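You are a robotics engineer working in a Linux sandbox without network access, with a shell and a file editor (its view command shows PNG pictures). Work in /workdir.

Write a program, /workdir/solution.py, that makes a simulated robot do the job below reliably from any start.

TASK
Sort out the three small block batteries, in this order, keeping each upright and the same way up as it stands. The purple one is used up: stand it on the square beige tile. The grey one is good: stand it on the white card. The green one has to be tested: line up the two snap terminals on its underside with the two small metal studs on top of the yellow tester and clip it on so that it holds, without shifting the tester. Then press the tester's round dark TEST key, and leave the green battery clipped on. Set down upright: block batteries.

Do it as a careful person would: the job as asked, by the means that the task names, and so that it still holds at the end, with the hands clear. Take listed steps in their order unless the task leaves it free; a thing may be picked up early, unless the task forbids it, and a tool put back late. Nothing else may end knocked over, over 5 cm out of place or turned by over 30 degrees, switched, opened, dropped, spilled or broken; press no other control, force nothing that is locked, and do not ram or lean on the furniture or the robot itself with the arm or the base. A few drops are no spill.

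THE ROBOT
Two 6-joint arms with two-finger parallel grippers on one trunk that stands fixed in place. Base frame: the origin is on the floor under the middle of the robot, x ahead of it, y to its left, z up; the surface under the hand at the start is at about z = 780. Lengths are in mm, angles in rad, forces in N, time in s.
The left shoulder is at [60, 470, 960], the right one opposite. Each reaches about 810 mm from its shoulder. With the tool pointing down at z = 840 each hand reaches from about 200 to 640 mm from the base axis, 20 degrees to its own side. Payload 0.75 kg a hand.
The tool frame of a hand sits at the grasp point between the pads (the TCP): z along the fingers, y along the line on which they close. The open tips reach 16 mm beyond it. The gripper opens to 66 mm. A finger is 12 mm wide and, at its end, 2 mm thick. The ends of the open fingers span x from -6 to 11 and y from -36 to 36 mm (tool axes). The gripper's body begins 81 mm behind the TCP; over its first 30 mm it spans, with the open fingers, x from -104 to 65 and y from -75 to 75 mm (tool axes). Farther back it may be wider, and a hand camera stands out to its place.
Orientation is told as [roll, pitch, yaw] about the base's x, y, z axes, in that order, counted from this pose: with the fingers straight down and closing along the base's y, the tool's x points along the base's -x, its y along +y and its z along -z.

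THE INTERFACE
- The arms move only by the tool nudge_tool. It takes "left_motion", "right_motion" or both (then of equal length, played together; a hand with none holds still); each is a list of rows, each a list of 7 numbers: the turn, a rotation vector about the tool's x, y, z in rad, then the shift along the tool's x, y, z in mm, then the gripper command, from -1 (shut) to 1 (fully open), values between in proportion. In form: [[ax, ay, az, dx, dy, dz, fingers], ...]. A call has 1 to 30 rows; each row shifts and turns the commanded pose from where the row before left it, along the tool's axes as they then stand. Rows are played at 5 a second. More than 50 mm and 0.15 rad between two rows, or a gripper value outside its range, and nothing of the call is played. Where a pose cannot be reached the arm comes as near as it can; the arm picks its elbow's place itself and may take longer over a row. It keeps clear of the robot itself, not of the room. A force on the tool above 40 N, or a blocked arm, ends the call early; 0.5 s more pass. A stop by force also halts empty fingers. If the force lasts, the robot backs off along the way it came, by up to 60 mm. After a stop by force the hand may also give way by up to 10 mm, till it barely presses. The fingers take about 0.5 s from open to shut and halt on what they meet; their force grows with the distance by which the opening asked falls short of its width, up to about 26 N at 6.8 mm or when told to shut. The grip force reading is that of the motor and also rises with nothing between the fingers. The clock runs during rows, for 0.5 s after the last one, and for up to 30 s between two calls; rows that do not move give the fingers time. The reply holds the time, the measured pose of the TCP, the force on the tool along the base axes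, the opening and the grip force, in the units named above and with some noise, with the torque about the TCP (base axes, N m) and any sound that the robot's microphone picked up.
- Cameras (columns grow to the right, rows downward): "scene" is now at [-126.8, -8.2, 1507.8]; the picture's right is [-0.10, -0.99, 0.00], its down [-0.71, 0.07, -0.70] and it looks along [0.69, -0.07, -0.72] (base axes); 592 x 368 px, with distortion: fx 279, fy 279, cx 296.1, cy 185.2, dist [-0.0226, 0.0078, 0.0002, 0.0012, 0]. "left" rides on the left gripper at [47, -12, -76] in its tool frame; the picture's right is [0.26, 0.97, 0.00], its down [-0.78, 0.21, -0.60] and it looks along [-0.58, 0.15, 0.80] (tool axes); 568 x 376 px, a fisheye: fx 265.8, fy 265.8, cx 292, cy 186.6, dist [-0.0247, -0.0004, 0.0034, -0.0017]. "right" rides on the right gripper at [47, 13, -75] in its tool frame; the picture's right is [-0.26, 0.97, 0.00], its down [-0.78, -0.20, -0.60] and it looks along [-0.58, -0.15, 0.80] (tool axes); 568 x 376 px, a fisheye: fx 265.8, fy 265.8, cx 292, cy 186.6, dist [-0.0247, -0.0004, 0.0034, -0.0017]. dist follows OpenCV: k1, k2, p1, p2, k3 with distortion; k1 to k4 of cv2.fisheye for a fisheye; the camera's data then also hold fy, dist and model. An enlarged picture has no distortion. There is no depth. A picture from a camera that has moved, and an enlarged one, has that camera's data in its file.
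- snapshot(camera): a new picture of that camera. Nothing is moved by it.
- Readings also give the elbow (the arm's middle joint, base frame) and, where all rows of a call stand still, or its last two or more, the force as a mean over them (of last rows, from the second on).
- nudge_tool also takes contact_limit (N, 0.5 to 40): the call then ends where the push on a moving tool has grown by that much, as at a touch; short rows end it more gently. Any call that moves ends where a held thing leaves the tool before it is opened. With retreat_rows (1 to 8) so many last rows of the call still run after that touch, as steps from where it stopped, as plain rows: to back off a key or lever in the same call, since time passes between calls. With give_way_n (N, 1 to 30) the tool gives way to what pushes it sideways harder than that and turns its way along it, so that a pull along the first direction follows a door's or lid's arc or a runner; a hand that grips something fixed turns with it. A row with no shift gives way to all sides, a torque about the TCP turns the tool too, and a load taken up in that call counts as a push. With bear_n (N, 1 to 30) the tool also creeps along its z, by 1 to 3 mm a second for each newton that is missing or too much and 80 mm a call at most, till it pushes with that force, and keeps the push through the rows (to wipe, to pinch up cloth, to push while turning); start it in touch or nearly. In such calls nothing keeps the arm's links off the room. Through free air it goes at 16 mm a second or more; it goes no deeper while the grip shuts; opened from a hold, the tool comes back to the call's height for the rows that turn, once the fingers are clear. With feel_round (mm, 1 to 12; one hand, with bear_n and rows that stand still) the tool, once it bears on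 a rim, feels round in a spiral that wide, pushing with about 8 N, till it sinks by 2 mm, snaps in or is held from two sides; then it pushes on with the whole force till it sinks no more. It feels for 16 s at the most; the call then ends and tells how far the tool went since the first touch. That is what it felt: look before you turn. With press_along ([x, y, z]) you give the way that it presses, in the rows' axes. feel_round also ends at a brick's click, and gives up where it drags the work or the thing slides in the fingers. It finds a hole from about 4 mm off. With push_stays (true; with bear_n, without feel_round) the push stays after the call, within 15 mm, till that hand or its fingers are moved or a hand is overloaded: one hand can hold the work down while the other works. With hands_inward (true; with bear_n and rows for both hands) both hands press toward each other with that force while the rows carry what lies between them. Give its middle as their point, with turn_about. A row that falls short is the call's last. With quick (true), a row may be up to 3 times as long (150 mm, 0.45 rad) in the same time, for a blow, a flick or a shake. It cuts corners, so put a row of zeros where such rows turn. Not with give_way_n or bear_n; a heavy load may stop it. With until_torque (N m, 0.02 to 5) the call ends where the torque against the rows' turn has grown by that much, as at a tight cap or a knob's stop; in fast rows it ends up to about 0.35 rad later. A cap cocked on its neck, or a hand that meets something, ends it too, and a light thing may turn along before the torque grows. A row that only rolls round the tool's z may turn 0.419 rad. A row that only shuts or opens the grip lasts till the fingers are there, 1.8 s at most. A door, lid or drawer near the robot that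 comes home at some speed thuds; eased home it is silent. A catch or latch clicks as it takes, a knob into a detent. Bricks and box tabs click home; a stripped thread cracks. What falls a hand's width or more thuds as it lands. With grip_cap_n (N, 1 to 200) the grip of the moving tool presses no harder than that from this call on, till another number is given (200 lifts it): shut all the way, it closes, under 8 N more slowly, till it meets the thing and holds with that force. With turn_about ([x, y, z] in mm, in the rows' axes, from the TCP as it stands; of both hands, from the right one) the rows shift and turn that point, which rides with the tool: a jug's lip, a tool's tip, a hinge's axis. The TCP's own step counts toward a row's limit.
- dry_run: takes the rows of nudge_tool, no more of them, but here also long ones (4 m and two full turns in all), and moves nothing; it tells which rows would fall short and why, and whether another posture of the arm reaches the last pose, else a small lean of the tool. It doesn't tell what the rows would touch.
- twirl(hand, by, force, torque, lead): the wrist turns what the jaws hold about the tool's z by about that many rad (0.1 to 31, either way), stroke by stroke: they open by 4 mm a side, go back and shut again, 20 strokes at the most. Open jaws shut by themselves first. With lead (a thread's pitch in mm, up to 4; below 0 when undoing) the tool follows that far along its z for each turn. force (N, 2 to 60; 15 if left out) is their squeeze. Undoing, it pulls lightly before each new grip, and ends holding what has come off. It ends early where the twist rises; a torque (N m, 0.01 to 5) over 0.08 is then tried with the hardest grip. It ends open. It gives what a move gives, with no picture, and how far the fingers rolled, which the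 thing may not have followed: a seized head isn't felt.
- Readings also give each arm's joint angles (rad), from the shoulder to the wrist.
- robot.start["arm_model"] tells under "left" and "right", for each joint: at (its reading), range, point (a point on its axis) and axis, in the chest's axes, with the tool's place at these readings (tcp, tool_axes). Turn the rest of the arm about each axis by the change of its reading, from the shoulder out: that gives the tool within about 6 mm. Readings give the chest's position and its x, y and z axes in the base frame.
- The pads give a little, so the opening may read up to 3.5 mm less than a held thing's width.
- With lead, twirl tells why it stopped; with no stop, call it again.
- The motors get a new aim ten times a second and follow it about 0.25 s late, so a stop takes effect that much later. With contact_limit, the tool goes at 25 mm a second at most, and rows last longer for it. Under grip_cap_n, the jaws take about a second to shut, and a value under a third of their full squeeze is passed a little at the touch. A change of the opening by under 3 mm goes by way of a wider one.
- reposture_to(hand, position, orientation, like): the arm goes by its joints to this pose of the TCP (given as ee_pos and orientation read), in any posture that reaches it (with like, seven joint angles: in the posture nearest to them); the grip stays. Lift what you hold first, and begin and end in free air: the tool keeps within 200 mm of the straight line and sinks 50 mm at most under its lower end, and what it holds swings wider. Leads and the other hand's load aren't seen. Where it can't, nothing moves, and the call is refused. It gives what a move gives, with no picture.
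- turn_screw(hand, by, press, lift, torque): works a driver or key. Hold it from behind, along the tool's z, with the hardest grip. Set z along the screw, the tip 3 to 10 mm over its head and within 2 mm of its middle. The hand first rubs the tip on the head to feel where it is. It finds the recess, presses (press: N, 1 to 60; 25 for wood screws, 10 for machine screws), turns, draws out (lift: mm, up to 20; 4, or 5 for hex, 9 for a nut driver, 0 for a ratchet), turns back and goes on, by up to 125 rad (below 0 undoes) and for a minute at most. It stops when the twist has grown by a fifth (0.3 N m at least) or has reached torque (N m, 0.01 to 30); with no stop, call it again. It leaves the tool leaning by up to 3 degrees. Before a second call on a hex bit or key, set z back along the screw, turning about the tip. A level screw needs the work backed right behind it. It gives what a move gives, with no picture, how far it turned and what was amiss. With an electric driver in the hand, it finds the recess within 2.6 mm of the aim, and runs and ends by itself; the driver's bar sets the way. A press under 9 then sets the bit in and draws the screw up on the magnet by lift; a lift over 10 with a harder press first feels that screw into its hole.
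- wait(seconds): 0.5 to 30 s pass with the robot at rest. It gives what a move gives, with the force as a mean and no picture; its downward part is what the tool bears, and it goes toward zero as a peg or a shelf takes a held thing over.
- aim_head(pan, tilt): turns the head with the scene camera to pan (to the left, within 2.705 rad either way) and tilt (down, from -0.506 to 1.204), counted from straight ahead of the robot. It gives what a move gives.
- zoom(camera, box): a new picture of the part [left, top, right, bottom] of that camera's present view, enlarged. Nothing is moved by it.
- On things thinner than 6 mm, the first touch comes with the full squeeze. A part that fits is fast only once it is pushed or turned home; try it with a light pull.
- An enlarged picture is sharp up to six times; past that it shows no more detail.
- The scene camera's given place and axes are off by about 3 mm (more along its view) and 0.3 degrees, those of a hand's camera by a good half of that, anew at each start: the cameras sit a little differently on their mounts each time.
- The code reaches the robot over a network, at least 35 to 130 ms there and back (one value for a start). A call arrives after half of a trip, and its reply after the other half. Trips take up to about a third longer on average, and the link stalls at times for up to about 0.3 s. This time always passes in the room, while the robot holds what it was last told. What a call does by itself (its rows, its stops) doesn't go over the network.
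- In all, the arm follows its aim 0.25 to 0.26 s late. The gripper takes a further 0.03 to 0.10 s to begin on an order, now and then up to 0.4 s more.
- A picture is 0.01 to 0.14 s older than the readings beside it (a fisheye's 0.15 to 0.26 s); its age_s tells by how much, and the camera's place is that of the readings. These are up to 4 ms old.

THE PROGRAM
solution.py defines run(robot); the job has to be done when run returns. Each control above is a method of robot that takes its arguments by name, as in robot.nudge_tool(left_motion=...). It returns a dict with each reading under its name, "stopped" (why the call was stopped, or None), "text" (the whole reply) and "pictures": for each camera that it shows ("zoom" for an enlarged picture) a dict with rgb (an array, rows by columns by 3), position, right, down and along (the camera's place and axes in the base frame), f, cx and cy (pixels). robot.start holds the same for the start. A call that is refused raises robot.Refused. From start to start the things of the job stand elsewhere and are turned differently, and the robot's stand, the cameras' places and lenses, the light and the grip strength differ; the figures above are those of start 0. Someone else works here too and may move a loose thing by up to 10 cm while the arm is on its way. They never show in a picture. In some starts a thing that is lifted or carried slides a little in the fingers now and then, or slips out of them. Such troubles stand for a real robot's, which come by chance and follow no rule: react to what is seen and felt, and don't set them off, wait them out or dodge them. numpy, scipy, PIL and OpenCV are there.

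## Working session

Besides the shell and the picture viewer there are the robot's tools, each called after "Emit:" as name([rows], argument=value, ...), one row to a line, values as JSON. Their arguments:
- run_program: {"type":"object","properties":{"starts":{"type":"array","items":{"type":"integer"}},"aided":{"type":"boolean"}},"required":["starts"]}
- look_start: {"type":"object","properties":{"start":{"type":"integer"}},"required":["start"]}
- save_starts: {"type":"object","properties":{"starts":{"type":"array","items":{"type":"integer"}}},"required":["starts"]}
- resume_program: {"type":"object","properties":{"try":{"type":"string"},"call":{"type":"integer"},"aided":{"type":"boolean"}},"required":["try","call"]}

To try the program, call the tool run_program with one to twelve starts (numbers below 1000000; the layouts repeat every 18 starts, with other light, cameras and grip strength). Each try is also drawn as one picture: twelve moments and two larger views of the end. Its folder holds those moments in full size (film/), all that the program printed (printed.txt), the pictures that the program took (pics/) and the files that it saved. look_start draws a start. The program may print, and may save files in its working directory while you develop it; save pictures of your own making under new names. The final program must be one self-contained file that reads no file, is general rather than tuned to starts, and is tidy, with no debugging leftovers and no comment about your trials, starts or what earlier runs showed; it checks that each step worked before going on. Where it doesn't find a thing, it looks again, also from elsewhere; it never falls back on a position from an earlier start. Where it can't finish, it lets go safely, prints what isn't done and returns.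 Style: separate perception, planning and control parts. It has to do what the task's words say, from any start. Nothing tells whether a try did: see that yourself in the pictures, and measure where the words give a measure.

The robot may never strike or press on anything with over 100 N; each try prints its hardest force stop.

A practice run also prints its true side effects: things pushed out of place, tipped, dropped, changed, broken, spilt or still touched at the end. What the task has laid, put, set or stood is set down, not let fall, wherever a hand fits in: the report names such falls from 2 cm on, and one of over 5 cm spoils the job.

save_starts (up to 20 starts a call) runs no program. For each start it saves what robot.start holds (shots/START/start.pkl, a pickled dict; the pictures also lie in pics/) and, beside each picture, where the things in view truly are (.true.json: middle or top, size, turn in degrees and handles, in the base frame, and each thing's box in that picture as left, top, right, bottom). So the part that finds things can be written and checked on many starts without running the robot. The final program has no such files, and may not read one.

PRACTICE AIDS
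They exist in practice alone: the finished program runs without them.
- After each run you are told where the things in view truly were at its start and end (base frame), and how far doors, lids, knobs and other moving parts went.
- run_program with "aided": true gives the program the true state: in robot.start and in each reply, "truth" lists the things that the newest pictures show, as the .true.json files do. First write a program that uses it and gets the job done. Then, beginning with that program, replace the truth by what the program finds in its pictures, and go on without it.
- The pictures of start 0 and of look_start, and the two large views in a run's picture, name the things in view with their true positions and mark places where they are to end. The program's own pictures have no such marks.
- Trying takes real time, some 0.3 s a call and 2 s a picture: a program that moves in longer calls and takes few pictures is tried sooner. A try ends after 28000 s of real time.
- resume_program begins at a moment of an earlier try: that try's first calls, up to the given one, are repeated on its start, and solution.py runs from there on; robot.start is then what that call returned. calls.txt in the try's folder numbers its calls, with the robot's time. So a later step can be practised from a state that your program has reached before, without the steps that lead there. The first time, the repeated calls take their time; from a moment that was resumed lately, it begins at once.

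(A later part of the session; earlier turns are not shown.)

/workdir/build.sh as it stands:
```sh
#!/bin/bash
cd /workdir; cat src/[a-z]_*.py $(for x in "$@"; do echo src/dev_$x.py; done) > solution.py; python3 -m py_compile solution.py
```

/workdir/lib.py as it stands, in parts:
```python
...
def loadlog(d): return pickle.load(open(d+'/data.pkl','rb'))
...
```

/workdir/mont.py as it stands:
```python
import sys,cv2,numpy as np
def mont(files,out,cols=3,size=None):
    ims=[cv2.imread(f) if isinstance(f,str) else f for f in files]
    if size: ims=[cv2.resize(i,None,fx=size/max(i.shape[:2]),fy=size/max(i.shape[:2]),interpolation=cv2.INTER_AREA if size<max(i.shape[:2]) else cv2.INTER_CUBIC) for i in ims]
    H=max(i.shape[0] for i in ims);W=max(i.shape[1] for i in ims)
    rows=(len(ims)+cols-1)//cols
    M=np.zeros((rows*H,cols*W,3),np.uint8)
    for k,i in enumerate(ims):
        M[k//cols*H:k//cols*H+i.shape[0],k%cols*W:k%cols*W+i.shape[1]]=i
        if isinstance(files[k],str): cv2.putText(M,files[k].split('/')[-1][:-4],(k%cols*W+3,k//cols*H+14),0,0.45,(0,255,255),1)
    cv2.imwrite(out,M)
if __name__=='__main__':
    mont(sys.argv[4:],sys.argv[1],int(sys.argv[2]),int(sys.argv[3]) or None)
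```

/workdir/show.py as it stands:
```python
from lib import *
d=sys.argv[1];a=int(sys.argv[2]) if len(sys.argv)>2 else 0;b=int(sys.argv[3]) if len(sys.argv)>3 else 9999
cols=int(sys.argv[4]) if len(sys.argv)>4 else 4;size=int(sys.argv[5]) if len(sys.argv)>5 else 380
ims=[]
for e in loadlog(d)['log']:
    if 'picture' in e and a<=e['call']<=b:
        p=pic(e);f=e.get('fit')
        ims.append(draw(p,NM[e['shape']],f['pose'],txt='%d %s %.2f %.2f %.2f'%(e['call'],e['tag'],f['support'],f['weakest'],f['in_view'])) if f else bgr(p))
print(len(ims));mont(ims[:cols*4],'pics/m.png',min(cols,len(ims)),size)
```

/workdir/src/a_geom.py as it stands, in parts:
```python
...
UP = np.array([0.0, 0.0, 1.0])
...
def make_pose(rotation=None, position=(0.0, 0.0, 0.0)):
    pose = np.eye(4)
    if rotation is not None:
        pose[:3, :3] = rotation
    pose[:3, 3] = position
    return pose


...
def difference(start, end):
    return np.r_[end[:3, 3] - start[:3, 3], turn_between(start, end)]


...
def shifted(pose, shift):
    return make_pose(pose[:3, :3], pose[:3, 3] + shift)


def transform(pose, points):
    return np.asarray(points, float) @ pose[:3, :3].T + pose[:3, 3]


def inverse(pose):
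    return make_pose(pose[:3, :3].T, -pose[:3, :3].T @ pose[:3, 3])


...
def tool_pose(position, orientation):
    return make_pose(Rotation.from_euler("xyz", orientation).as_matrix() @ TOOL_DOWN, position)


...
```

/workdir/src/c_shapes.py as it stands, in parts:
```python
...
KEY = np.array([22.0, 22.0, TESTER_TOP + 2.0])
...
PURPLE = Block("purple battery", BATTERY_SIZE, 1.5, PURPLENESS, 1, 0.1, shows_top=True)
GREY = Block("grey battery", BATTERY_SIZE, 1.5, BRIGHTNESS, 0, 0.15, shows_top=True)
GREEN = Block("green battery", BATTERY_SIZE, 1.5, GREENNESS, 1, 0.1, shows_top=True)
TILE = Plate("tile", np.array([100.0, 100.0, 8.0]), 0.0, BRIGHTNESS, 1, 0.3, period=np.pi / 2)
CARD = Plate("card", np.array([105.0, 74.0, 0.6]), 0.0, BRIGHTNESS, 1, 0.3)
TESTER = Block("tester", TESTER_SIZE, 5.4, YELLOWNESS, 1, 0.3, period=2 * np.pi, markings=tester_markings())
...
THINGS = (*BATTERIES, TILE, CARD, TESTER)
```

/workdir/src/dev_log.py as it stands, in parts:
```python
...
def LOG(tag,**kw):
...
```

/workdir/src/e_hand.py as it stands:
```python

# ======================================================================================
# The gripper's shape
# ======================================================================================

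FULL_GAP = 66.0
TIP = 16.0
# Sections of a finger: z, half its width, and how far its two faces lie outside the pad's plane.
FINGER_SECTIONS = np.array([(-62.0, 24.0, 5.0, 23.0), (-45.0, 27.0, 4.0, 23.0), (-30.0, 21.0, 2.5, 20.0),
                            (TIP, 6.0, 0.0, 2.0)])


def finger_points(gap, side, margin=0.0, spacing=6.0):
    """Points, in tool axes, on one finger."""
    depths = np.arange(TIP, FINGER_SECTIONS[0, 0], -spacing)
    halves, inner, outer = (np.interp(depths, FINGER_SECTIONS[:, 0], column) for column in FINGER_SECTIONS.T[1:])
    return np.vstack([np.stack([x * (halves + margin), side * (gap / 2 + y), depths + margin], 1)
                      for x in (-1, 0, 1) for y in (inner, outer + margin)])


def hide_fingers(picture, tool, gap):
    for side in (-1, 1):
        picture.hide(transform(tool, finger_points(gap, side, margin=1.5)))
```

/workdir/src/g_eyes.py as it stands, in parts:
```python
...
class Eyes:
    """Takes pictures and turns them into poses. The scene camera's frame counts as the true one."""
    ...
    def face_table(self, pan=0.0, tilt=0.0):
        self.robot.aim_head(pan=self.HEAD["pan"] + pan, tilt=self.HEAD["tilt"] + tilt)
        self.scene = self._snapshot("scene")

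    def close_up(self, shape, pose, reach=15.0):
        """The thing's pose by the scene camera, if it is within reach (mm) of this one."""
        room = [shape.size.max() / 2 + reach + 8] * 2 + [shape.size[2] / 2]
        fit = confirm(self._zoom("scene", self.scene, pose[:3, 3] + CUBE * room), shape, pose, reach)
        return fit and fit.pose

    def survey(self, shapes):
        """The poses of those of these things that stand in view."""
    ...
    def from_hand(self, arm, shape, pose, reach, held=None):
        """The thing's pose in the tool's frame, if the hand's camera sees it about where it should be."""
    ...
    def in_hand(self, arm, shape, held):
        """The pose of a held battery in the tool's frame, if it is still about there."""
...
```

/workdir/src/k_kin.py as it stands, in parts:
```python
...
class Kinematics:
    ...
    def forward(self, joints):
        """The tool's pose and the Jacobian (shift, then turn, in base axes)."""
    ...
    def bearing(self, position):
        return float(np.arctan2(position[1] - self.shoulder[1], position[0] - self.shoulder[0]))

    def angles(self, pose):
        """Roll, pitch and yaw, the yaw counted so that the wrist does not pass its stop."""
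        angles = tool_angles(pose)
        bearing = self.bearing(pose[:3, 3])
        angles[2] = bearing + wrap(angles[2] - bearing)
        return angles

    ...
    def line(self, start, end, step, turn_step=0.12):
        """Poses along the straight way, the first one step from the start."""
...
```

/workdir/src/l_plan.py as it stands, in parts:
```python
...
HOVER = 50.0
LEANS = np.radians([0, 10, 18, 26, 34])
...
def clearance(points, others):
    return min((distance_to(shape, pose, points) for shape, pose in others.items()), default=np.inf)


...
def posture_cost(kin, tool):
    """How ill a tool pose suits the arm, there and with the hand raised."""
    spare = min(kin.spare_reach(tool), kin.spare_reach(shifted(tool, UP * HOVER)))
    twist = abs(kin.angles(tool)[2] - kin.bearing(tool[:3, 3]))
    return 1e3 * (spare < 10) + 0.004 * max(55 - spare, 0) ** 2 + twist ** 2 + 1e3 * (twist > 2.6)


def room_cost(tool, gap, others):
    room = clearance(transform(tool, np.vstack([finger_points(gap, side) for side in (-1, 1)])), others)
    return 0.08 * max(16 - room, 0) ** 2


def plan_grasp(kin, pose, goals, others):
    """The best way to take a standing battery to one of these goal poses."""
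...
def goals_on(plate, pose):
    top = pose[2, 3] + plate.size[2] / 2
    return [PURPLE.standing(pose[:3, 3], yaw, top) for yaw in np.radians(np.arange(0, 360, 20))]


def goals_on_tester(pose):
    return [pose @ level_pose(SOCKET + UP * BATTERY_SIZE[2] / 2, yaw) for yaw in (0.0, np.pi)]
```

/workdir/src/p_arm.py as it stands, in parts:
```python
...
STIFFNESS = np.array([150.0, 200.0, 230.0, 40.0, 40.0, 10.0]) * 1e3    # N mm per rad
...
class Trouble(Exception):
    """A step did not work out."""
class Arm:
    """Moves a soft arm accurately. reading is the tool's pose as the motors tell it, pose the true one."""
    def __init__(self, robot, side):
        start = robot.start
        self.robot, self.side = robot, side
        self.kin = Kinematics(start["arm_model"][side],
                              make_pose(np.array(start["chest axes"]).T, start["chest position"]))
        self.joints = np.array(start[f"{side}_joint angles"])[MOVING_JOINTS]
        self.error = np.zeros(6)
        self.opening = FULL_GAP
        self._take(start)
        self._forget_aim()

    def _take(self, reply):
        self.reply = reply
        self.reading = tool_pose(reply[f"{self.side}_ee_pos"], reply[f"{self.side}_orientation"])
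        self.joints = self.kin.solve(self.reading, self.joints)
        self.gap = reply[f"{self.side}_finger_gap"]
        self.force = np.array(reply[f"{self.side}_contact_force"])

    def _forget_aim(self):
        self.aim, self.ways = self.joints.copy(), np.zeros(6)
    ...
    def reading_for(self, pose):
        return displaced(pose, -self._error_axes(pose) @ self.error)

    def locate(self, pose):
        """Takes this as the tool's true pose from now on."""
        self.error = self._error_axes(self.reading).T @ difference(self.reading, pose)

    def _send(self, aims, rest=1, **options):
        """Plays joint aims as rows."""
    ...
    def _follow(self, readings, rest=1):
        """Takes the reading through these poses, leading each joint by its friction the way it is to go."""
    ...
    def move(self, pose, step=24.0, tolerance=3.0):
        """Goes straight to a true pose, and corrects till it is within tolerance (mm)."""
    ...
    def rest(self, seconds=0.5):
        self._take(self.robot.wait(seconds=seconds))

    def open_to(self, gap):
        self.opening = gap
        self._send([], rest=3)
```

View /workdir/runs/008_start0/film.png

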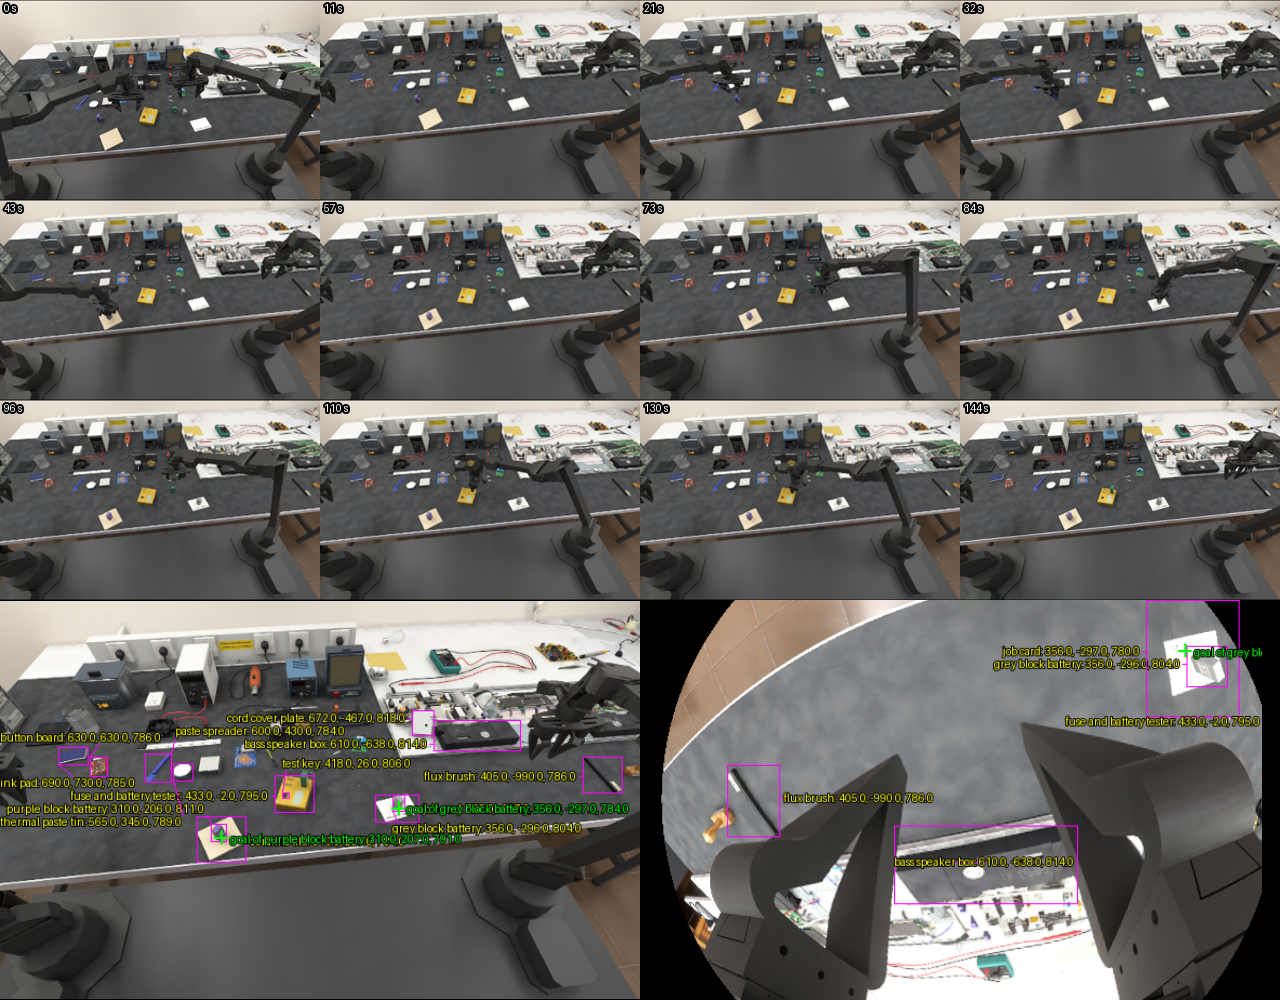

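```bash
cd /workdir && python3 show.py runs/008_start0 105 999 4 380; cat > tr.py <<'E'
from lib import *
d=sys.argv[1];a=int(sys.argv[2]);b=int(sys.argv[3]);names=sys.argv[4:]
np.set_printoptions(precision=1)
for e in loadlog(d)['log']:
    if a<=e['call']<=b:
        if e['tag']=='send': print(e['call'],'%.1f'%e['t'],'pos',e['reading'][:3,3],'lead',(e['aim']-e['joints'])*1e3,e['ways'].astype(int),'F',e['force'],'gap',e['gap'])
        if e['tag']=='call' and e['truth'] and names:
            print('     ',e['call'],e['name'],[(t['name'][:6],t['centre'],t.get('yaw')) for t in e['truth'] if any(n in t['name'] for n in names)],e['extra'])
E
python3 tr.py runs/008_start0 128 160 green tester
```

```text
11
      128 snapshot [('fuse a', [435.0, -1.0, 795.0], 72.0), ('green ', [453.0, -35.0, 841.0], -108.0)] []
      129 zoom [('fuse a', [435.0, -1.0, 795.0], 72.0), ('green ', [453.0, -35.0, 841.0], -108.0)] []
      130 nudge_tool [('fuse a', [435.0, -1.0, 795.0], 72.0), ('green ', [457.0, -36.0, 839.0], -108.0)] []
130 117.7 pos [458.9 -37.2 854.5] lead [ 3.5  3.5  1.6  0.6 -2.8  5.2] [ 1  1 -1 -1  1  1] F [-15.1 -14.5   0.4] gap 25.0
      131 nudge_tool [('fuse a', [435.0, -1.0, 795.0], 72.0), ('green ', [455.0, -36.0, 836.0], -108.0)] []
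131 118.7 pos [457.1 -37.2 851.6] lead [ 2.6  2.2 14.   3.8 -6.2  3.8] [ 1  1  1 -1  1  1] F [-4.6 -5.2  2.5] gap 25.0
      132 wait [('fuse a', [435.0, -1.0, 795.0], 72.0), ('green ', [455.0, -36.0, 836.0], -108.0)] []
      133 snapshot [('fuse a', [435.0, -1.0, 795.0], 72.0), ('green ', [455.0, -36.0, 836.0], -108.0)] []
      134 zoom [('fuse a', [435.0, -1.0, 795.0], 72.0), ('green ', [455.0, -36.0, 836.0], -108.0)] []
      135 wait [('fuse a', [435.0, -1.0, 795.0], 72.0), ('green ', [455.0, -36.0, 835.0], -108.0)] []
      136 snapshot [('fuse a', [435.0, -1.0, 795.0], 72.0), ('green ', [455.0, -36.0, 835.0], -108.0)] []
      137 zoom [('fuse a', [435.0, -1.0, 795.0], 72.0), ('green ', [455.0, -36.0, 835.0], -108.0)] []
      138 nudge_tool [('fuse a', [435.0, -1.0, 795.0], 72.0), ('green ', [454.0, -37.0, 833.0], -108.0)] []
138 122.5 pos [456.9 -38.6 848.7] lead [ -3.2 -39.1  14.6   9.7 -11.8 -10.8] [-1 -1  1  1 -1 -1] F [17.  17.5 -5.1] gap 25.0
      139 nudge_tool [('fuse a', [435.0, -1.0, 795.0], 72.0), ('green ', [454.0, -37.0, 833.0], -108.0)] []
139 123.5 pos [456.7 -39.1 849.1] lead [ -1.9 -40.3  12.    7.5 -10.8  -4.4] [-1 -1  1  1 -1 -1] F [ 6.   6.4 -7. ] gap 25.0
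      140 nudge_tool [('fuse a', [435.0, -1.0, 795.0], 72.0), ('green ', [454.0, -37.0, 835.0], -108.0)] []
140 124.5 pos [456.3 -38.5 850.9] lead [  4.8 -39.2  -0.   -1.   -6.8   9.4] [ 1 -1 -1 -1  1  1] F [ 0.3 -0.7 -9.1] gap 25.0
      141 nudge_tool [('fuse a', [435.0, -1.0, 795.0], 72.0), ('green ', [456.0, -35.0, 836.0], -108.0)] []
141 125.4 pos [458.7 -37.4 851.6] lead [ 5.1  0.3  0.5  0.9 -4.1  5.4] [ 1  1 -1 -1 -1  1] F [-2.5 -2.8  1.3] gap 25.0
      142 nudge_tool [('fuse a', [435.0, -1.0, 795.0], 72.0), ('green ', [455.0, -36.0, 833.0], -108.0)] []
142 126.6 pos [457.  -37.1 848.2] lead [ 0.3  2.4  8.6  8.8 -5.  -4.9] [ 1  1 -1 -1 -1  1] F [-11.8 -11.2   0.9] gap 25.0
      143 nudge_tool [('fuse a', [435.0, -1.0, 795.0], 72.0), ('green ', [454.0, -37.0, 829.0], -108.0)] []
143 127.8 pos [456.  -38.3 844.8] lead [ 0.9  8.4  7.3  4.4  1.6 -1.8] [ 1  1 -1 -1 -1  1] F [2.6 1.4 4.7] gap 25.0
      144 nudge_tool [('fuse a', [435.0, -1.0, 795.0], 72.0), ('green ', [454.0, -37.0, 829.0], -108.0)] ['heard: snap']
144 129.0 pos [456.2 -38.3 844.8] lead [ 1.1 16.7 12.7  1.6  5.4 -1.7] [ 1  1 -1 -1 -1  1] F [-9.2 -5.3  5.5] gap 25.0
      145 nudge_tool [('fuse a', [434.0, -2.0, 795.0], 72.0), ('green ', [454.0, -37.0, 829.0], -108.0)] []
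145 130.1 pos [456.3 -38.3 844.8] lead [ 1.5 24.9 18.2 -2.   8.6  0.9] [ 1  1 -1 -1 -1  1] F [-7.7 -6.5  7.9] gap 25.0
      146 nudge_tool [('fuse a', [434.0, -2.0, 795.0], 72.0), ('green ', [454.0, -37.0, 829.0], -108.0)] []
146 131.3 pos [456.2 -38.3 844.6] lead [ 1.4 33.6 22.  -4.9 13.6  1. ] [ 1  1 -1 -1 -1  1] F [ 2.4  4.3 14.5] gap 25.0
      147 snapshot [('fuse a', [434.0, -2.0, 795.0], 72.0), ('green ', [454.0, -37.0, 829.0], -108.0)] []
      148 zoom [('fuse a', [434.0, -2.0, 795.0], 72.0), ('green ', [454.0, -37.0, 829.0], -108.0)] []
      149 wait [('fuse a', [434.0, -2.0, 795.0], 72.0), ('green ', [454.0, -37.0, 829.0], -108.0)] []
      150 snapshot [('fuse a', [434.0, -2.0, 795.0], 72.0), ('green ', [454.0, -37.0, 829.0], -108.0)] []
      151 zoom [('fuse a', [434.0, -2.0, 795.0], 72.0), ('green ', [454.0, -37.0, 829.0], -108.0)] []
      152 nudge_tool [('fuse a', [433.0, -2.0, 795.0], 72.0), ('green ', [453.0, -36.0, 830.0], -108.0)] []
152 134.0 pos [455.8 -37.5 845.1] lead [  1.8 -11.1   2.6   2.8 -10.8   5.3] [ 1  1 -1 -1 -1  1] F [-5.6 -5.3 -1.4] gap 25.0
      153 nudge_tool [('fuse a', [433.0, -2.0, 795.0], 72.0), ('green ', [453.0, -35.0, 830.0], -108.0)] []
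153 135.4 pos [456.7 -36.8 846.1] lead [ 1.3 -9.7  2.3  4.1 -4.9  0.2] [ 1  1 -1 -1 -1  1] F [-7.7 -7.3 -2.2] gap 46.0
      154 nudge_tool [('fuse a', [433.0, -2.0, 795.0], 72.0), ('green ', [453.0, -35.0, 830.0], -108.0)] []
154 137.3 pos [456.6 -37.1 910.5] lead [  1.3 -39.    2.9   5.5  -3.2  -2. ] [ 1 -1 -1 -1  1  1] F [-0.3 -0.5 -8. ] gap 46.0
      155 nudge_tool [('fuse a', [433.0, -2.0, 795.0], 72.0), ('green ', [453.0, -35.0, 830.0], -108.0)] []
155 138.5 pos [456.3 -37.3 945.3] lead [  1.8 -35.7   1.    3.7  -3.3   0.8] [ 1 -1 -1 -1  1  1] F [ 0.2 -1.  -8.5] gap 46.0
      156 nudge_tool [('fuse a', [433.0, -2.0, 795.0], 72.0)] []
156 144.3 pos [ 324.  -596.2 1001.2] lead [  1.7   0.1  -8.1 -16.7   3.7   5.7] [-1  1 -1 -1  1 -1] F [-9.5  6.6 -6.2] gap 46.0
      157 zoom [('fuse a', [433.0, -2.0, 795.0], 72.0)] []
```

View /workdir/pics/m.png

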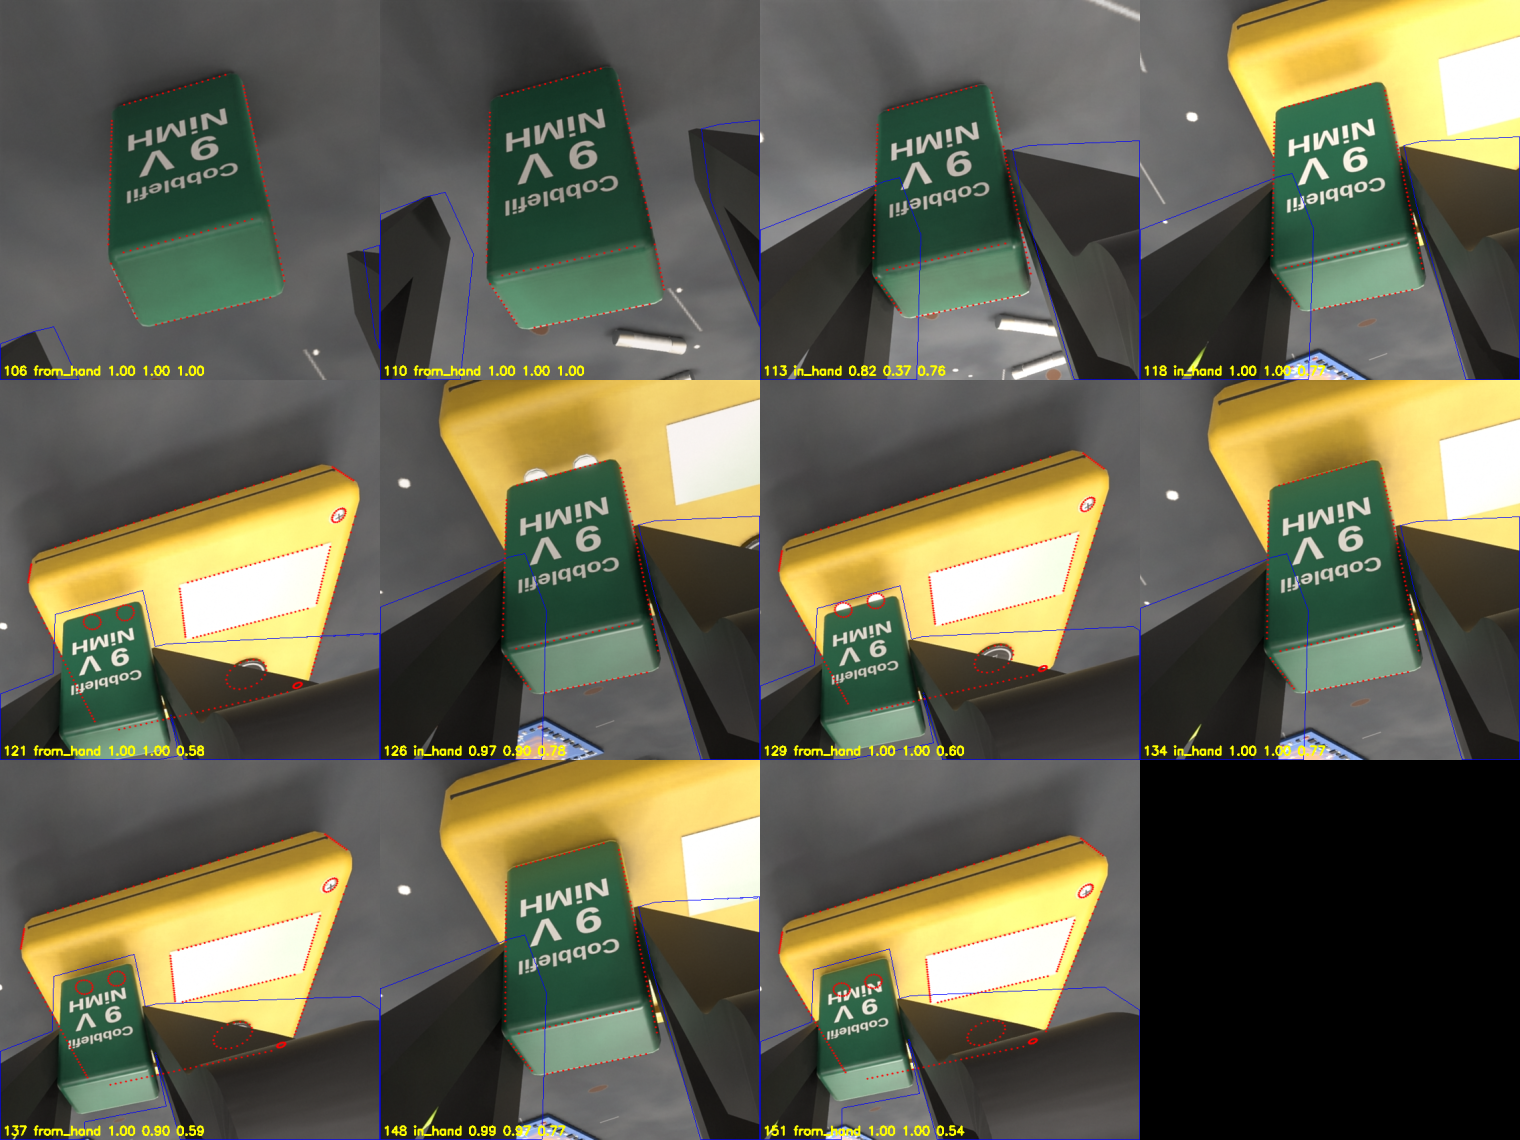

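```bash
cd /workdir && python3 - <<'E'
s=open('src/p_arm.py').read()
s+='''    def lower(self, pose, above, below):
        """Steps down from above the pose till the hand meets something; tells whether it did (mm either way)."""
        for height in np.arange(above, -below, -2.0):
            target = self.reading_for(shifted(pose, UP * height))
            self._follow([target])
            LOG("lower", height=height, miss=difference(self.reading, target))
            if self.reading[2, 3] - target[2, 3] > 2.2 and height < above - 5:
                return True
        return False

    def push(self, force):
        """Adds this much (N) to the downward push, sharing it among the joints so that none goes sideways."""
        lever = self.kin.forward(self.joints)[1][2]
        self._send([self.aim - force * lever / STIFFNESS], rest=2)

'''
s=s.replace('''        self.force = np.array(reply[f"{self.side}_contact_force"])
''','''        self.force = np.array(reply[f"{self.side}_contact_force"])
        self.heard += " ".join(line for line in reply["text"].splitlines() if line.startswith("heard"))
''').replace('''        self.opening = FULL_GAP
''','''        self.opening = FULL_GAP
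        self.heard = ""
''')
open('src/p_arm.py','w').write(s)
s=open('src/l_plan.py').read()
s=s.replace('''    room = clearance(transform(tool, np.vstack([finger_points(gap, side) for side in (-1, 1)])), others)
''','''    room = clearance(transform(tool, hand_points(gap)), others)
''')
s+='''
def plan_press(kin, key, others):
    """The cost and the tool's pose with which the shut fingers best touch the key."""
    options = []
    for twist in np.radians(np.arange(-90, 91, 22.5)):
        for lean in LEANS:
            tool = tool_pose(key, [0.0, -lean, kin.bearing(key) + twist])
            tool = tool @ make_pose(None, [-min(20 * lean, 4.0), 0.0, -TIP])
            options.append((posture_cost(kin, tool) + room_cost(tool, 0.0, others) + 4 * lean, tool))
    return min(options, key=lambda option: option[0])

'''
open('src/l_plan.py','w').write(s)
s=open('src/e_hand.py').read()
s=s.replace('''def hide_fingers''','''def hand_points(gap):
    """Points, in tool axes, on the fingers, the camera and the front of the gripper's body."""
    body = [[x, y, -81.0] for x in np.linspace(-104, 65, 14) for y in np.linspace(-75, 75, 13)]
    camera = [[x, y, z] for x, z in ((35.0, -72.0), (50.0, -68.0), (68.0, -68.0)) for y in np.linspace(-36, 36, 7)]
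    return np.vstack([finger_points(gap, -1), finger_points(gap, 1), body, camera])


def hide_fingers''')
open('src/e_hand.py','w').write(s)
E
cat > src/dev_exp1.py <<'E'

def park(arm):
    sg=1 if arm.side=='left' else -1
    if arm.pose[2,3]<930: arm.move(shifted(arm.pose,UP*(940-arm.pose[2,3])),tolerance=20)
    arm.move(tool_pose([330,600*sg,1000],[0,0,0]),tolerance=20)
def look(eyes,arm,shape,pose,reach=22,held=None):
    arm.rest();seen=eyes.from_hand(arm,shape,pose,reach,held)
    if seen is None: raise Trouble('not seen '+shape.name)
    arm.locate(pose@inverse(seen));LOG('look',arm=arm,shape=shape,error=arm.error.copy(),seen=seen);return seen
def feel(eyes,arm,shape,held):
    arm.rest();h=eyes.in_hand(arm,shape,held)
    if h is None: raise Trouble('lost %s %.1f'%(shape.name,arm.gap))
    d=difference(held,h)*[1,1,1,57,57,57]
    if np.abs(d).max()>2.5: print(' slid',_N,d)
    LOG('held',held=h,shape=shape);return h
def pick(eyes,arm,shape,world,goals):
    pose=world[shape];others={s:p for s,p in world.items() if s is not shape}
    g=plan_grasp(arm.kin,pose,goals,others);tool=pose@inverse(g.held)
    print('grasp',shape.name,np.degrees(arm.kin.angles(tool))[1:],np.degrees(arm.kin.angles(g.goal@inverse(g.held)))[2:],g.width,g.gap)
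    arm.opening=g.gap
    arm.move(shifted(tool,UP*90),tolerance=20);arm.move(shifted(tool,UP*HOVER))
    look(eyes,arm,shape,pose)
    arm.move(shifted(tool,UP*34),tolerance=2);look(eyes,arm,shape,pose,8)
    arm.move(tool,step=10,tolerance=2);seen=look(eyes,arm,shape,pose,8)
    arm.open_to(0)
    return g,feel(eyes,arm,shape,seen)
def one(eyes,arm,shape,plate,world):
    g,held=pick(eyes,arm,shape,world,goals_on(plate,world[plate]))
    arm.move(shifted(world[shape],UP*20)@inverse(held),step=10,tolerance=8);held=feel(eyes,arm,shape,held)
    arm.move(shifted(g.goal,UP*14)@inverse(held));held=feel(eyes,arm,shape,held)
    look(eyes,arm,plate,world[plate],held=held)
    print(' touch',arm.lower(g.goal@inverse(held),10,10),difference(g.goal,arm.pose@held)*[1,1,1,57,57,57])
    arm.open_to(g.width+20);arm.move(shifted(arm.pose,UP*60),step=12,tolerance=20)
def green(eyes,arm,shape,plate,world):
    g,held=pick(eyes,arm,GREEN,world,goals_on_tester(world[TESTER]))
    arm.move(shifted(world[shape],UP*45)@inverse(held),step=10,tolerance=8);held=feel(eyes,arm,shape,held)
    arm.move(shifted(g.goal,UP*22)@inverse(held))
    for k in(14,8):
        held=feel(eyes,arm,shape,held);look(eyes,arm,TESTER,world[TESTER],held=held)
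        arm.move(shifted(g.goal,UP*k)@inverse(held),tolerance=2)
    held=feel(eyes,arm,shape,held);look(eyes,arm,TESTER,world[TESTER],held=held)
    arm.heard=''
    print(' touch',arm.lower(g.goal@inverse(held),7,10),difference(g.goal,arm.pose@held)*[1,1,1,57,57,57]);F=0
    while 'snap' not in arm.heard and F<16: arm.push(2);F+=2
    print(' F',F);arm.push(-F-1)
    held=feel(eyes,arm,shape,held);look(eyes,arm,TESTER,world[TESTER],held=held)
    print(' rel',difference(g.goal,arm.pose@held)*[1,1,1,57,57,57])
    arm.open_to(g.width+20)
    held=feel(eyes,arm,shape,held);look(eyes,arm,TESTER,world[TESTER],held=held)
    print(' rel',difference(g.goal,arm.pose@held)*[1,1,1,57,57,57]);LOG('welded',goal=g.goal,tester=world[TESTER],battery=arm.pose@held)
    arm.move(shifted(arm.pose,UP*60),step=12,tolerance=20);world[GREEN]=g.goal
def run(robot):
    eyes=Eyes(robot);L,R=Arm(robot,'left'),Arm(robot,'right');park(L);park(R);eyes.face_table();world={}
    todo=list(THINGS)
    for shape,plate,arm,f in((PURPLE,TILE,L,one),(GREY,CARD,R,one),(GREEN,TESTER,R,green)):
        for k in range(3):
            w=eyes.survey(todo);world.update(w)
            try:
                if shape not in w: print('missing',shape.name);break
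                f(eyes,arm,shape,plate,world);break
            except Trouble as t:
                print('TROUBLE',_N,t)
                if 10<arm.gap<28 and arm.opening==0: arm.lower(shifted(arm.pose,-UP*40),40,20)
                arm.open_to(45)
            finally: park(arm)
        todo.remove(shape)
        if shape is not GREEN: world.pop(shape,None)
    world[TESTER]=eyes.close_up(TESTER,world[TESTER]);key=transform(world[TESTER],KEY)
    (c,tool),arm=min(((plan_press(a.kin,key,{GREEN:world[GREEN]}),a) for a in(L,R)),key=lambda t:t[0][0]+(t[1] is L))
    print('key',arm.side,c,np.degrees(arm.kin.angles(tool)));arm.opening=0
    arm.move(shifted(tool,UP*90),tolerance=20);arm.move(shifted(tool,UP*35));look(eyes,arm,TESTER,world[TESTER])
    arm.move(shifted(tool,UP*10),tolerance=2);look(eyes,arm,TESTER,world[TESTER],8)
    print(' touch',arm.lower(tool,8,10),difference(tool,arm.pose)*[1,1,1,57,57,57])
    for i in range(4): arm.push(2);print('  ',difference(tool,arm.pose)[:3])
    look(eyes,arm,TESTER,world[TESTER],8)
    arm.push(-9);arm.move(shifted(tool,UP*60),step=12,tolerance=20);look(eyes,arm,TESTER,world[TESTER],8);park(arm)
    eyes.close_up(TESTER,world[TESTER])
E
./build.sh exp1 log
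```

```text
(no output)
```

Emit:
run_program(starts=[1,2,3], aided=true)

```text
start 1: the program ran to its end; ended at 262 s after 274 calls; force stops 0; side effects: none; picture: runs/009_start1/film.png
truly, at the start (base frame, mm): purple block battery middle [340.0, 185.0, 803.0], turned -52.0 degrees; ceramic tile middle [391.0, 300.0, 784.0], turned -42.0 degrees; grey block battery middle [328.0, -145.0, 803.0], turned 67.0 degrees; job card middle [304.0, -257.0, 780.0], turned -130.0 degrees; fuse and battery tester middle [397.0, -3.0, 795.0], turned 163.0 degrees; test key middle [370.0, -18.0, 806.0], slid to -0.0 (shut 0.0, open 2.0); green block battery middle [410.0, -110.0, 803.0], turned 180.0 degrees; spare 2 A fuse middle [510.0, -105.0, 783.0], turned 144.0 degrees; sleeved earth link middle [551.0, 113.0, 783.0], turned -161.0 degrees; spare heat sink middle [530.0, 310.0, 791.0], turned -90.0 degrees; spare 5 A fuse middle [550.0, -105.0, 783.0], turned -160.0 degrees; tuner board middle [570.0, 196.0, 786.0], turned 180.0 degrees; relay board middle [580.0, -190.0, 788.0], turned 166.0 degrees; thermal paste tin middle [515.0, 395.0, 789.0], turned 180.0 degrees; solder reel middle [644.0, 90.0, 813.0], turned 180.0 degrees
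truly, at the end (base frame, mm): purple block battery middle [391.0, 300.0, 811.0], turned -40.0 degrees; ceramic tile middle [391.0, 300.0, 784.0], turned -42.0 degrees; grey block battery middle [303.0, -257.0, 804.0], turned 60.0 degrees; job card middle [304.0, -257.0, 780.0], turned -130.0 degrees; fuse and battery tester middle [387.0, -8.0, 795.0], turned 165.0 degrees; test key middle [360.0, -24.0, 806.0], slid to -0.0 (shut 0.0, open 2.0); bass speaker box middle [560.0, -588.0, 814.0], turned 180.0 degrees; paste spreader middle [550.0, 480.0, 784.0], turned 156.0 degrees; button board middle [580.0, 680.0, 786.0], turned -163.0 degrees; thermal paste tin middle [515.0, 395.0, 789.0], turned 180.0 degrees; cord cover plate middle [622.0, -417.0, 818.0], turned 164.0 degrees; flux brush middle [355.0, -940.0, 786.0], turned 180.0 degrees; spare heat sink middle [530.0, 310.0, 791.0], turned -90.0 degrees; backlight strip middle [655.0, 430.0, 787.0], turned 180.0 degrees; ink pad middle [640.0, 780.0, 785.0], turned -167.0 degrees; mains connector middle [653.0, -368.0, 808.0], turned 180.0 degrees
truly, parts that move: test key slides from 0 (shut) to 2 (open) mm: -0 at the start, -0 to 1.5 on the way, -0 at the end; board holder jaw slides from 0 (shut) to 22 (open) mm: -0 at the start, -0 to -0 on the way, -0 at the end
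grasp purple battery [  0.  -52.8] [-40.] 26.0 50.0
 touch True [ 0.7 -0.3 -0.9 -0.2 -0.1 -0.1]
grasp grey battery [ 0. 67.] [60.] 26.0 50.0
 touch True [-0.   0.7 -1.8  0.3  0.1 -0. ]
grasp green battery [-26.   89.5] [73.4] 17.0 41.0
TROUBLE [133] lost green battery 16.0
grasp green battery [-26.  89.] [73.4] 17.0 41.0
TROUBLE [193] lost green battery 16.0
  [204 nudge_tool] heard: snap
grasp green battery [-34.   65.1] [73.] 17.0 41.0
TROUBLE [234] lost green battery 16.0
key right 0.0 [ 0.   0.  56.3]
  [256 nudge_tool] heard: click
 touch True [ 0.8  0.1 -1.9  0.1 -0.2 -0.1]
   [ 0.8  0.3 -2. ]
   [ 0.8  0.4 -2. ]
   [ 0.7  0.4 -2. ]
   [ 0.7  0.4 -2. ]

start 2: the program ran to its end; ended at 212 s after 219 calls; force stops 0; side effects: block tipped; picture: runs/009_start2/film.png
truly, at the start (base frame, mm): purple block battery middle [419.0, 186.0, 803.0], turned 140.0 degrees; ceramic tile middle [273.0, 297.0, 784.0], turned 77.0 degrees; grey block battery middle [316.0, -255.0, 803.0], turned -66.0 degrees; job card middle [271.0, -361.0, 780.0], turned 148.0 degrees; fuse and battery tester middle [322.0, 49.0, 795.0], turned 8.0 degrees; test key middle [341.0, 74.0, 806.0], slid to -0.0 (shut 0.0, open 2.0); green block battery middle [410.0, -160.0, 803.0], turned -180.0 degrees; spare 2 A fuse middle [510.0, -155.0, 783.0], turned 144.0 degrees; spare 5 A fuse middle [550.0, -155.0, 783.0], turned -160.0 degrees; relay board middle [580.0, -240.0, 788.0], turned 166.0 degrees; sleeved earth link middle [551.0, 63.0, 783.0], turned -161.0 degrees; spare heat sink middle [530.0, 260.0, 791.0], turned -90.0 degrees; tuner board middle [570.0, 146.0, 786.0], turned -180.0 degrees; thermal paste tin middle [515.0, 345.0, 789.0], turned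 -180.0 degrees; brass wool pot middle [660.0, -50.0, 800.0], turned -180.0 degrees; solder reel middle [644.0, 40.0, 813.0], turned -180.0 degrees
truly, at the end (base frame, mm): purple block battery middle [274.0, 296.0, 811.0], turned 140.0 degrees; ceramic tile middle [273.0, 297.0, 784.0], turned 77.0 degrees; grey block battery middle [271.0, -359.0, 804.0], turned -59.0 degrees; job card middle [271.0, -361.0, 780.0], turned 148.0 degrees; fuse and battery tester middle [322.0, 49.0, 795.0], turned 8.0 degrees; test key middle [341.0, 74.0, 806.0], slid to -0.0 (shut 0.0, open 2.0); bass speaker box middle [560.0, -638.0, 814.0], turned 180.0 degrees; button board middle [580.0, 630.0, 786.0], turned -163.0 degrees; paste spreader middle [550.0, 430.0, 784.0], turned 156.0 degrees; cord cover plate middle [622.0, -466.0, 818.0], turned 164.0 degrees; thermal paste tin middle [515.0, 345.0, 789.0], turned -180.0 degrees; ink pad middle [640.0, 730.0, 785.0], turned -167.0 degrees; backlight strip middle [655.0, 380.0, 787.0], turned -180.0 degrees; spare heat sink middle [530.0, 260.0, 791.0], turned -90.0 degrees
truly, parts that move: test key slides from 0 (shut) to 2 (open) mm: -0 at the start, -0 to 1.5 on the way, -0 at the end; board holder jaw slides from 0 (shut) to 22 (open) mm: -0 at the start, -0 to -0 on the way, -0 at the end
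grasp purple battery [  0.  -40.8] [-40.] 26.0 50.0
 touch True [ 1.2 -0.8 -0.5 -0.1 -0.4  0. ]
grasp grey battery [ 0.  23.7] [30.] 17.0 41.0
 touch True [ 0.8  0.7 -1.3  0.1 -0.1  0.1]
grasp green battery [ 0.  88.7] [98.1] 17.0 41.0
TROUBLE [139] lost green battery 15.7
grasp green battery [ 0.  99.6] [98.2] 17.0 41.0
TROUBLE [173] not seen green battery
missing green battery
key left 0.0 [  0.    0.  -54.1]
  [204 nudge_tool] heard: click
 touch True [ 0.3 -0.5 -3.3 -0.1 -0.2 -0.1]
   [ 0.3 -0.5 -3.4]
   [ 0.3 -0.5 -3.4]
   [ 0.3 -0.5 -3.4]
   [ 0.3 -0.5 -3.4]

start 3: the program ran to its end; ended at 59 s after 66 calls; force stops 0; side effects: none; picture: runs/009_start3/film.png
truly, at the start (base frame, mm): purple block battery middle [375.0, 145.0, 803.0], turned -111.0 degrees; ceramic tile middle [384.0, 284.0, 784.0], turned 149.0 degrees; grey block battery middle [382.0, -340.0, 803.0], turned -178.0 degrees; job card middle [297.0, -378.0, 780.0], turned 8.0 degrees; fuse and battery tester middle [284.0, 22.0, 795.0], turned 15.0 degrees; test key middle [300.0, 49.0, 806.0], slid to -0.0 (shut 0.0, open 2.0); green block battery middle [410.0, -160.0, 803.0], turned 180.0 degrees; sleeved earth link middle [551.0, 63.0, 783.0], turned -161.0 degrees; spare heat sink middle [530.0, 260.0, 791.0], turned -90.0 degrees; tuner board middle [570.0, 146.0, 786.0], turned 180.0 degrees; thermal paste tin middle [515.0, 345.0, 789.0], turned 180.0 degrees; solder reel middle [644.0, 40.0, 813.0], turned 180.0 degrees; brass wool pot middle [660.0, -50.0, 800.0], turned 180.0 degrees; relay board middle [580.0, -240.0, 788.0], turned 166.0 degrees
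truly, at the end (base frame, mm): purple block battery middle [384.0, 284.0, 811.0], turned -120.0 degrees; ceramic tile middle [384.0, 284.0, 784.0], turned 149.0 degrees; grey block battery middle [382.0, -340.0, 803.0], turned -178.0 degrees; job card middle [297.0, -378.0, 780.0], turned 8.0 degrees; fuse and battery tester middle [284.0, 22.0, 795.0], turned 15.0 degrees; test key middle [300.0, 49.0, 806.0], slid to -0.0 (shut 0.0, open 2.0); bass speaker box middle [560.0, -638.0, 814.0], turned 180.0 degrees; button board middle [580.0, 630.0, 786.0], turned -163.0 degrees; paste spreader middle [550.0, 430.0, 784.0], turned 156.0 degrees; cord cover plate middle [622.0, -467.0, 818.0], turned 164.0 degrees; thermal paste tin middle [515.0, 345.0, 789.0], turned 180.0 degrees; ink pad middle [640.0, 730.0, 785.0], turned -167.0 degrees; mains connector middle [653.0, -418.0, 808.0], turned 180.0 degrees; backlight strip middle [655.0, 380.0, 787.0], turned 180.0 degrees; spare heat sink middle [530.0, 260.0, 791.0], turned -90.0 degrees; flux brush middle [355.0, -990.0, 786.0], turned 180.0 degrees
truly, parts that move: test key slides from 0 (shut) to 2 (open) mm: -0 at the start, -0 to -0 on the way, -0 at the end
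grasp purple battery [  0.  -20.9] [-30.] 17.0 41.0
 touch True [-0.1 -0.3  0.4 -0.1 -0.2 -0.1]
Traceback (most recent call last):
  File "solution.py", line 1019, in run
    try: _run(_Proxy(robot))
         ~~~~^^^^^^^^^^^^^^^
  File "solution.py", line 974, in run
    f(eyes,arm,shape,plate,world);break
    ~^^^^^^^^^^^^^^^^^^^^^^^^^^^^
  File "solution.py", line 942, in one
    g,held=pick(eyes,arm,shape,world,goals_on(plate,world[plate]))
                                                    ~~~~~^^^^^^^
KeyError: Plate(name='card', size=array([105. ,  74. ,   0.6]), rounding=0.0, tint=(0.3333333333333333, 0.3333333333333333, 0.3333333333333333), sign=1, doubt=0.3, period=3.141592653589793, markings=[], shows_top=False)
```

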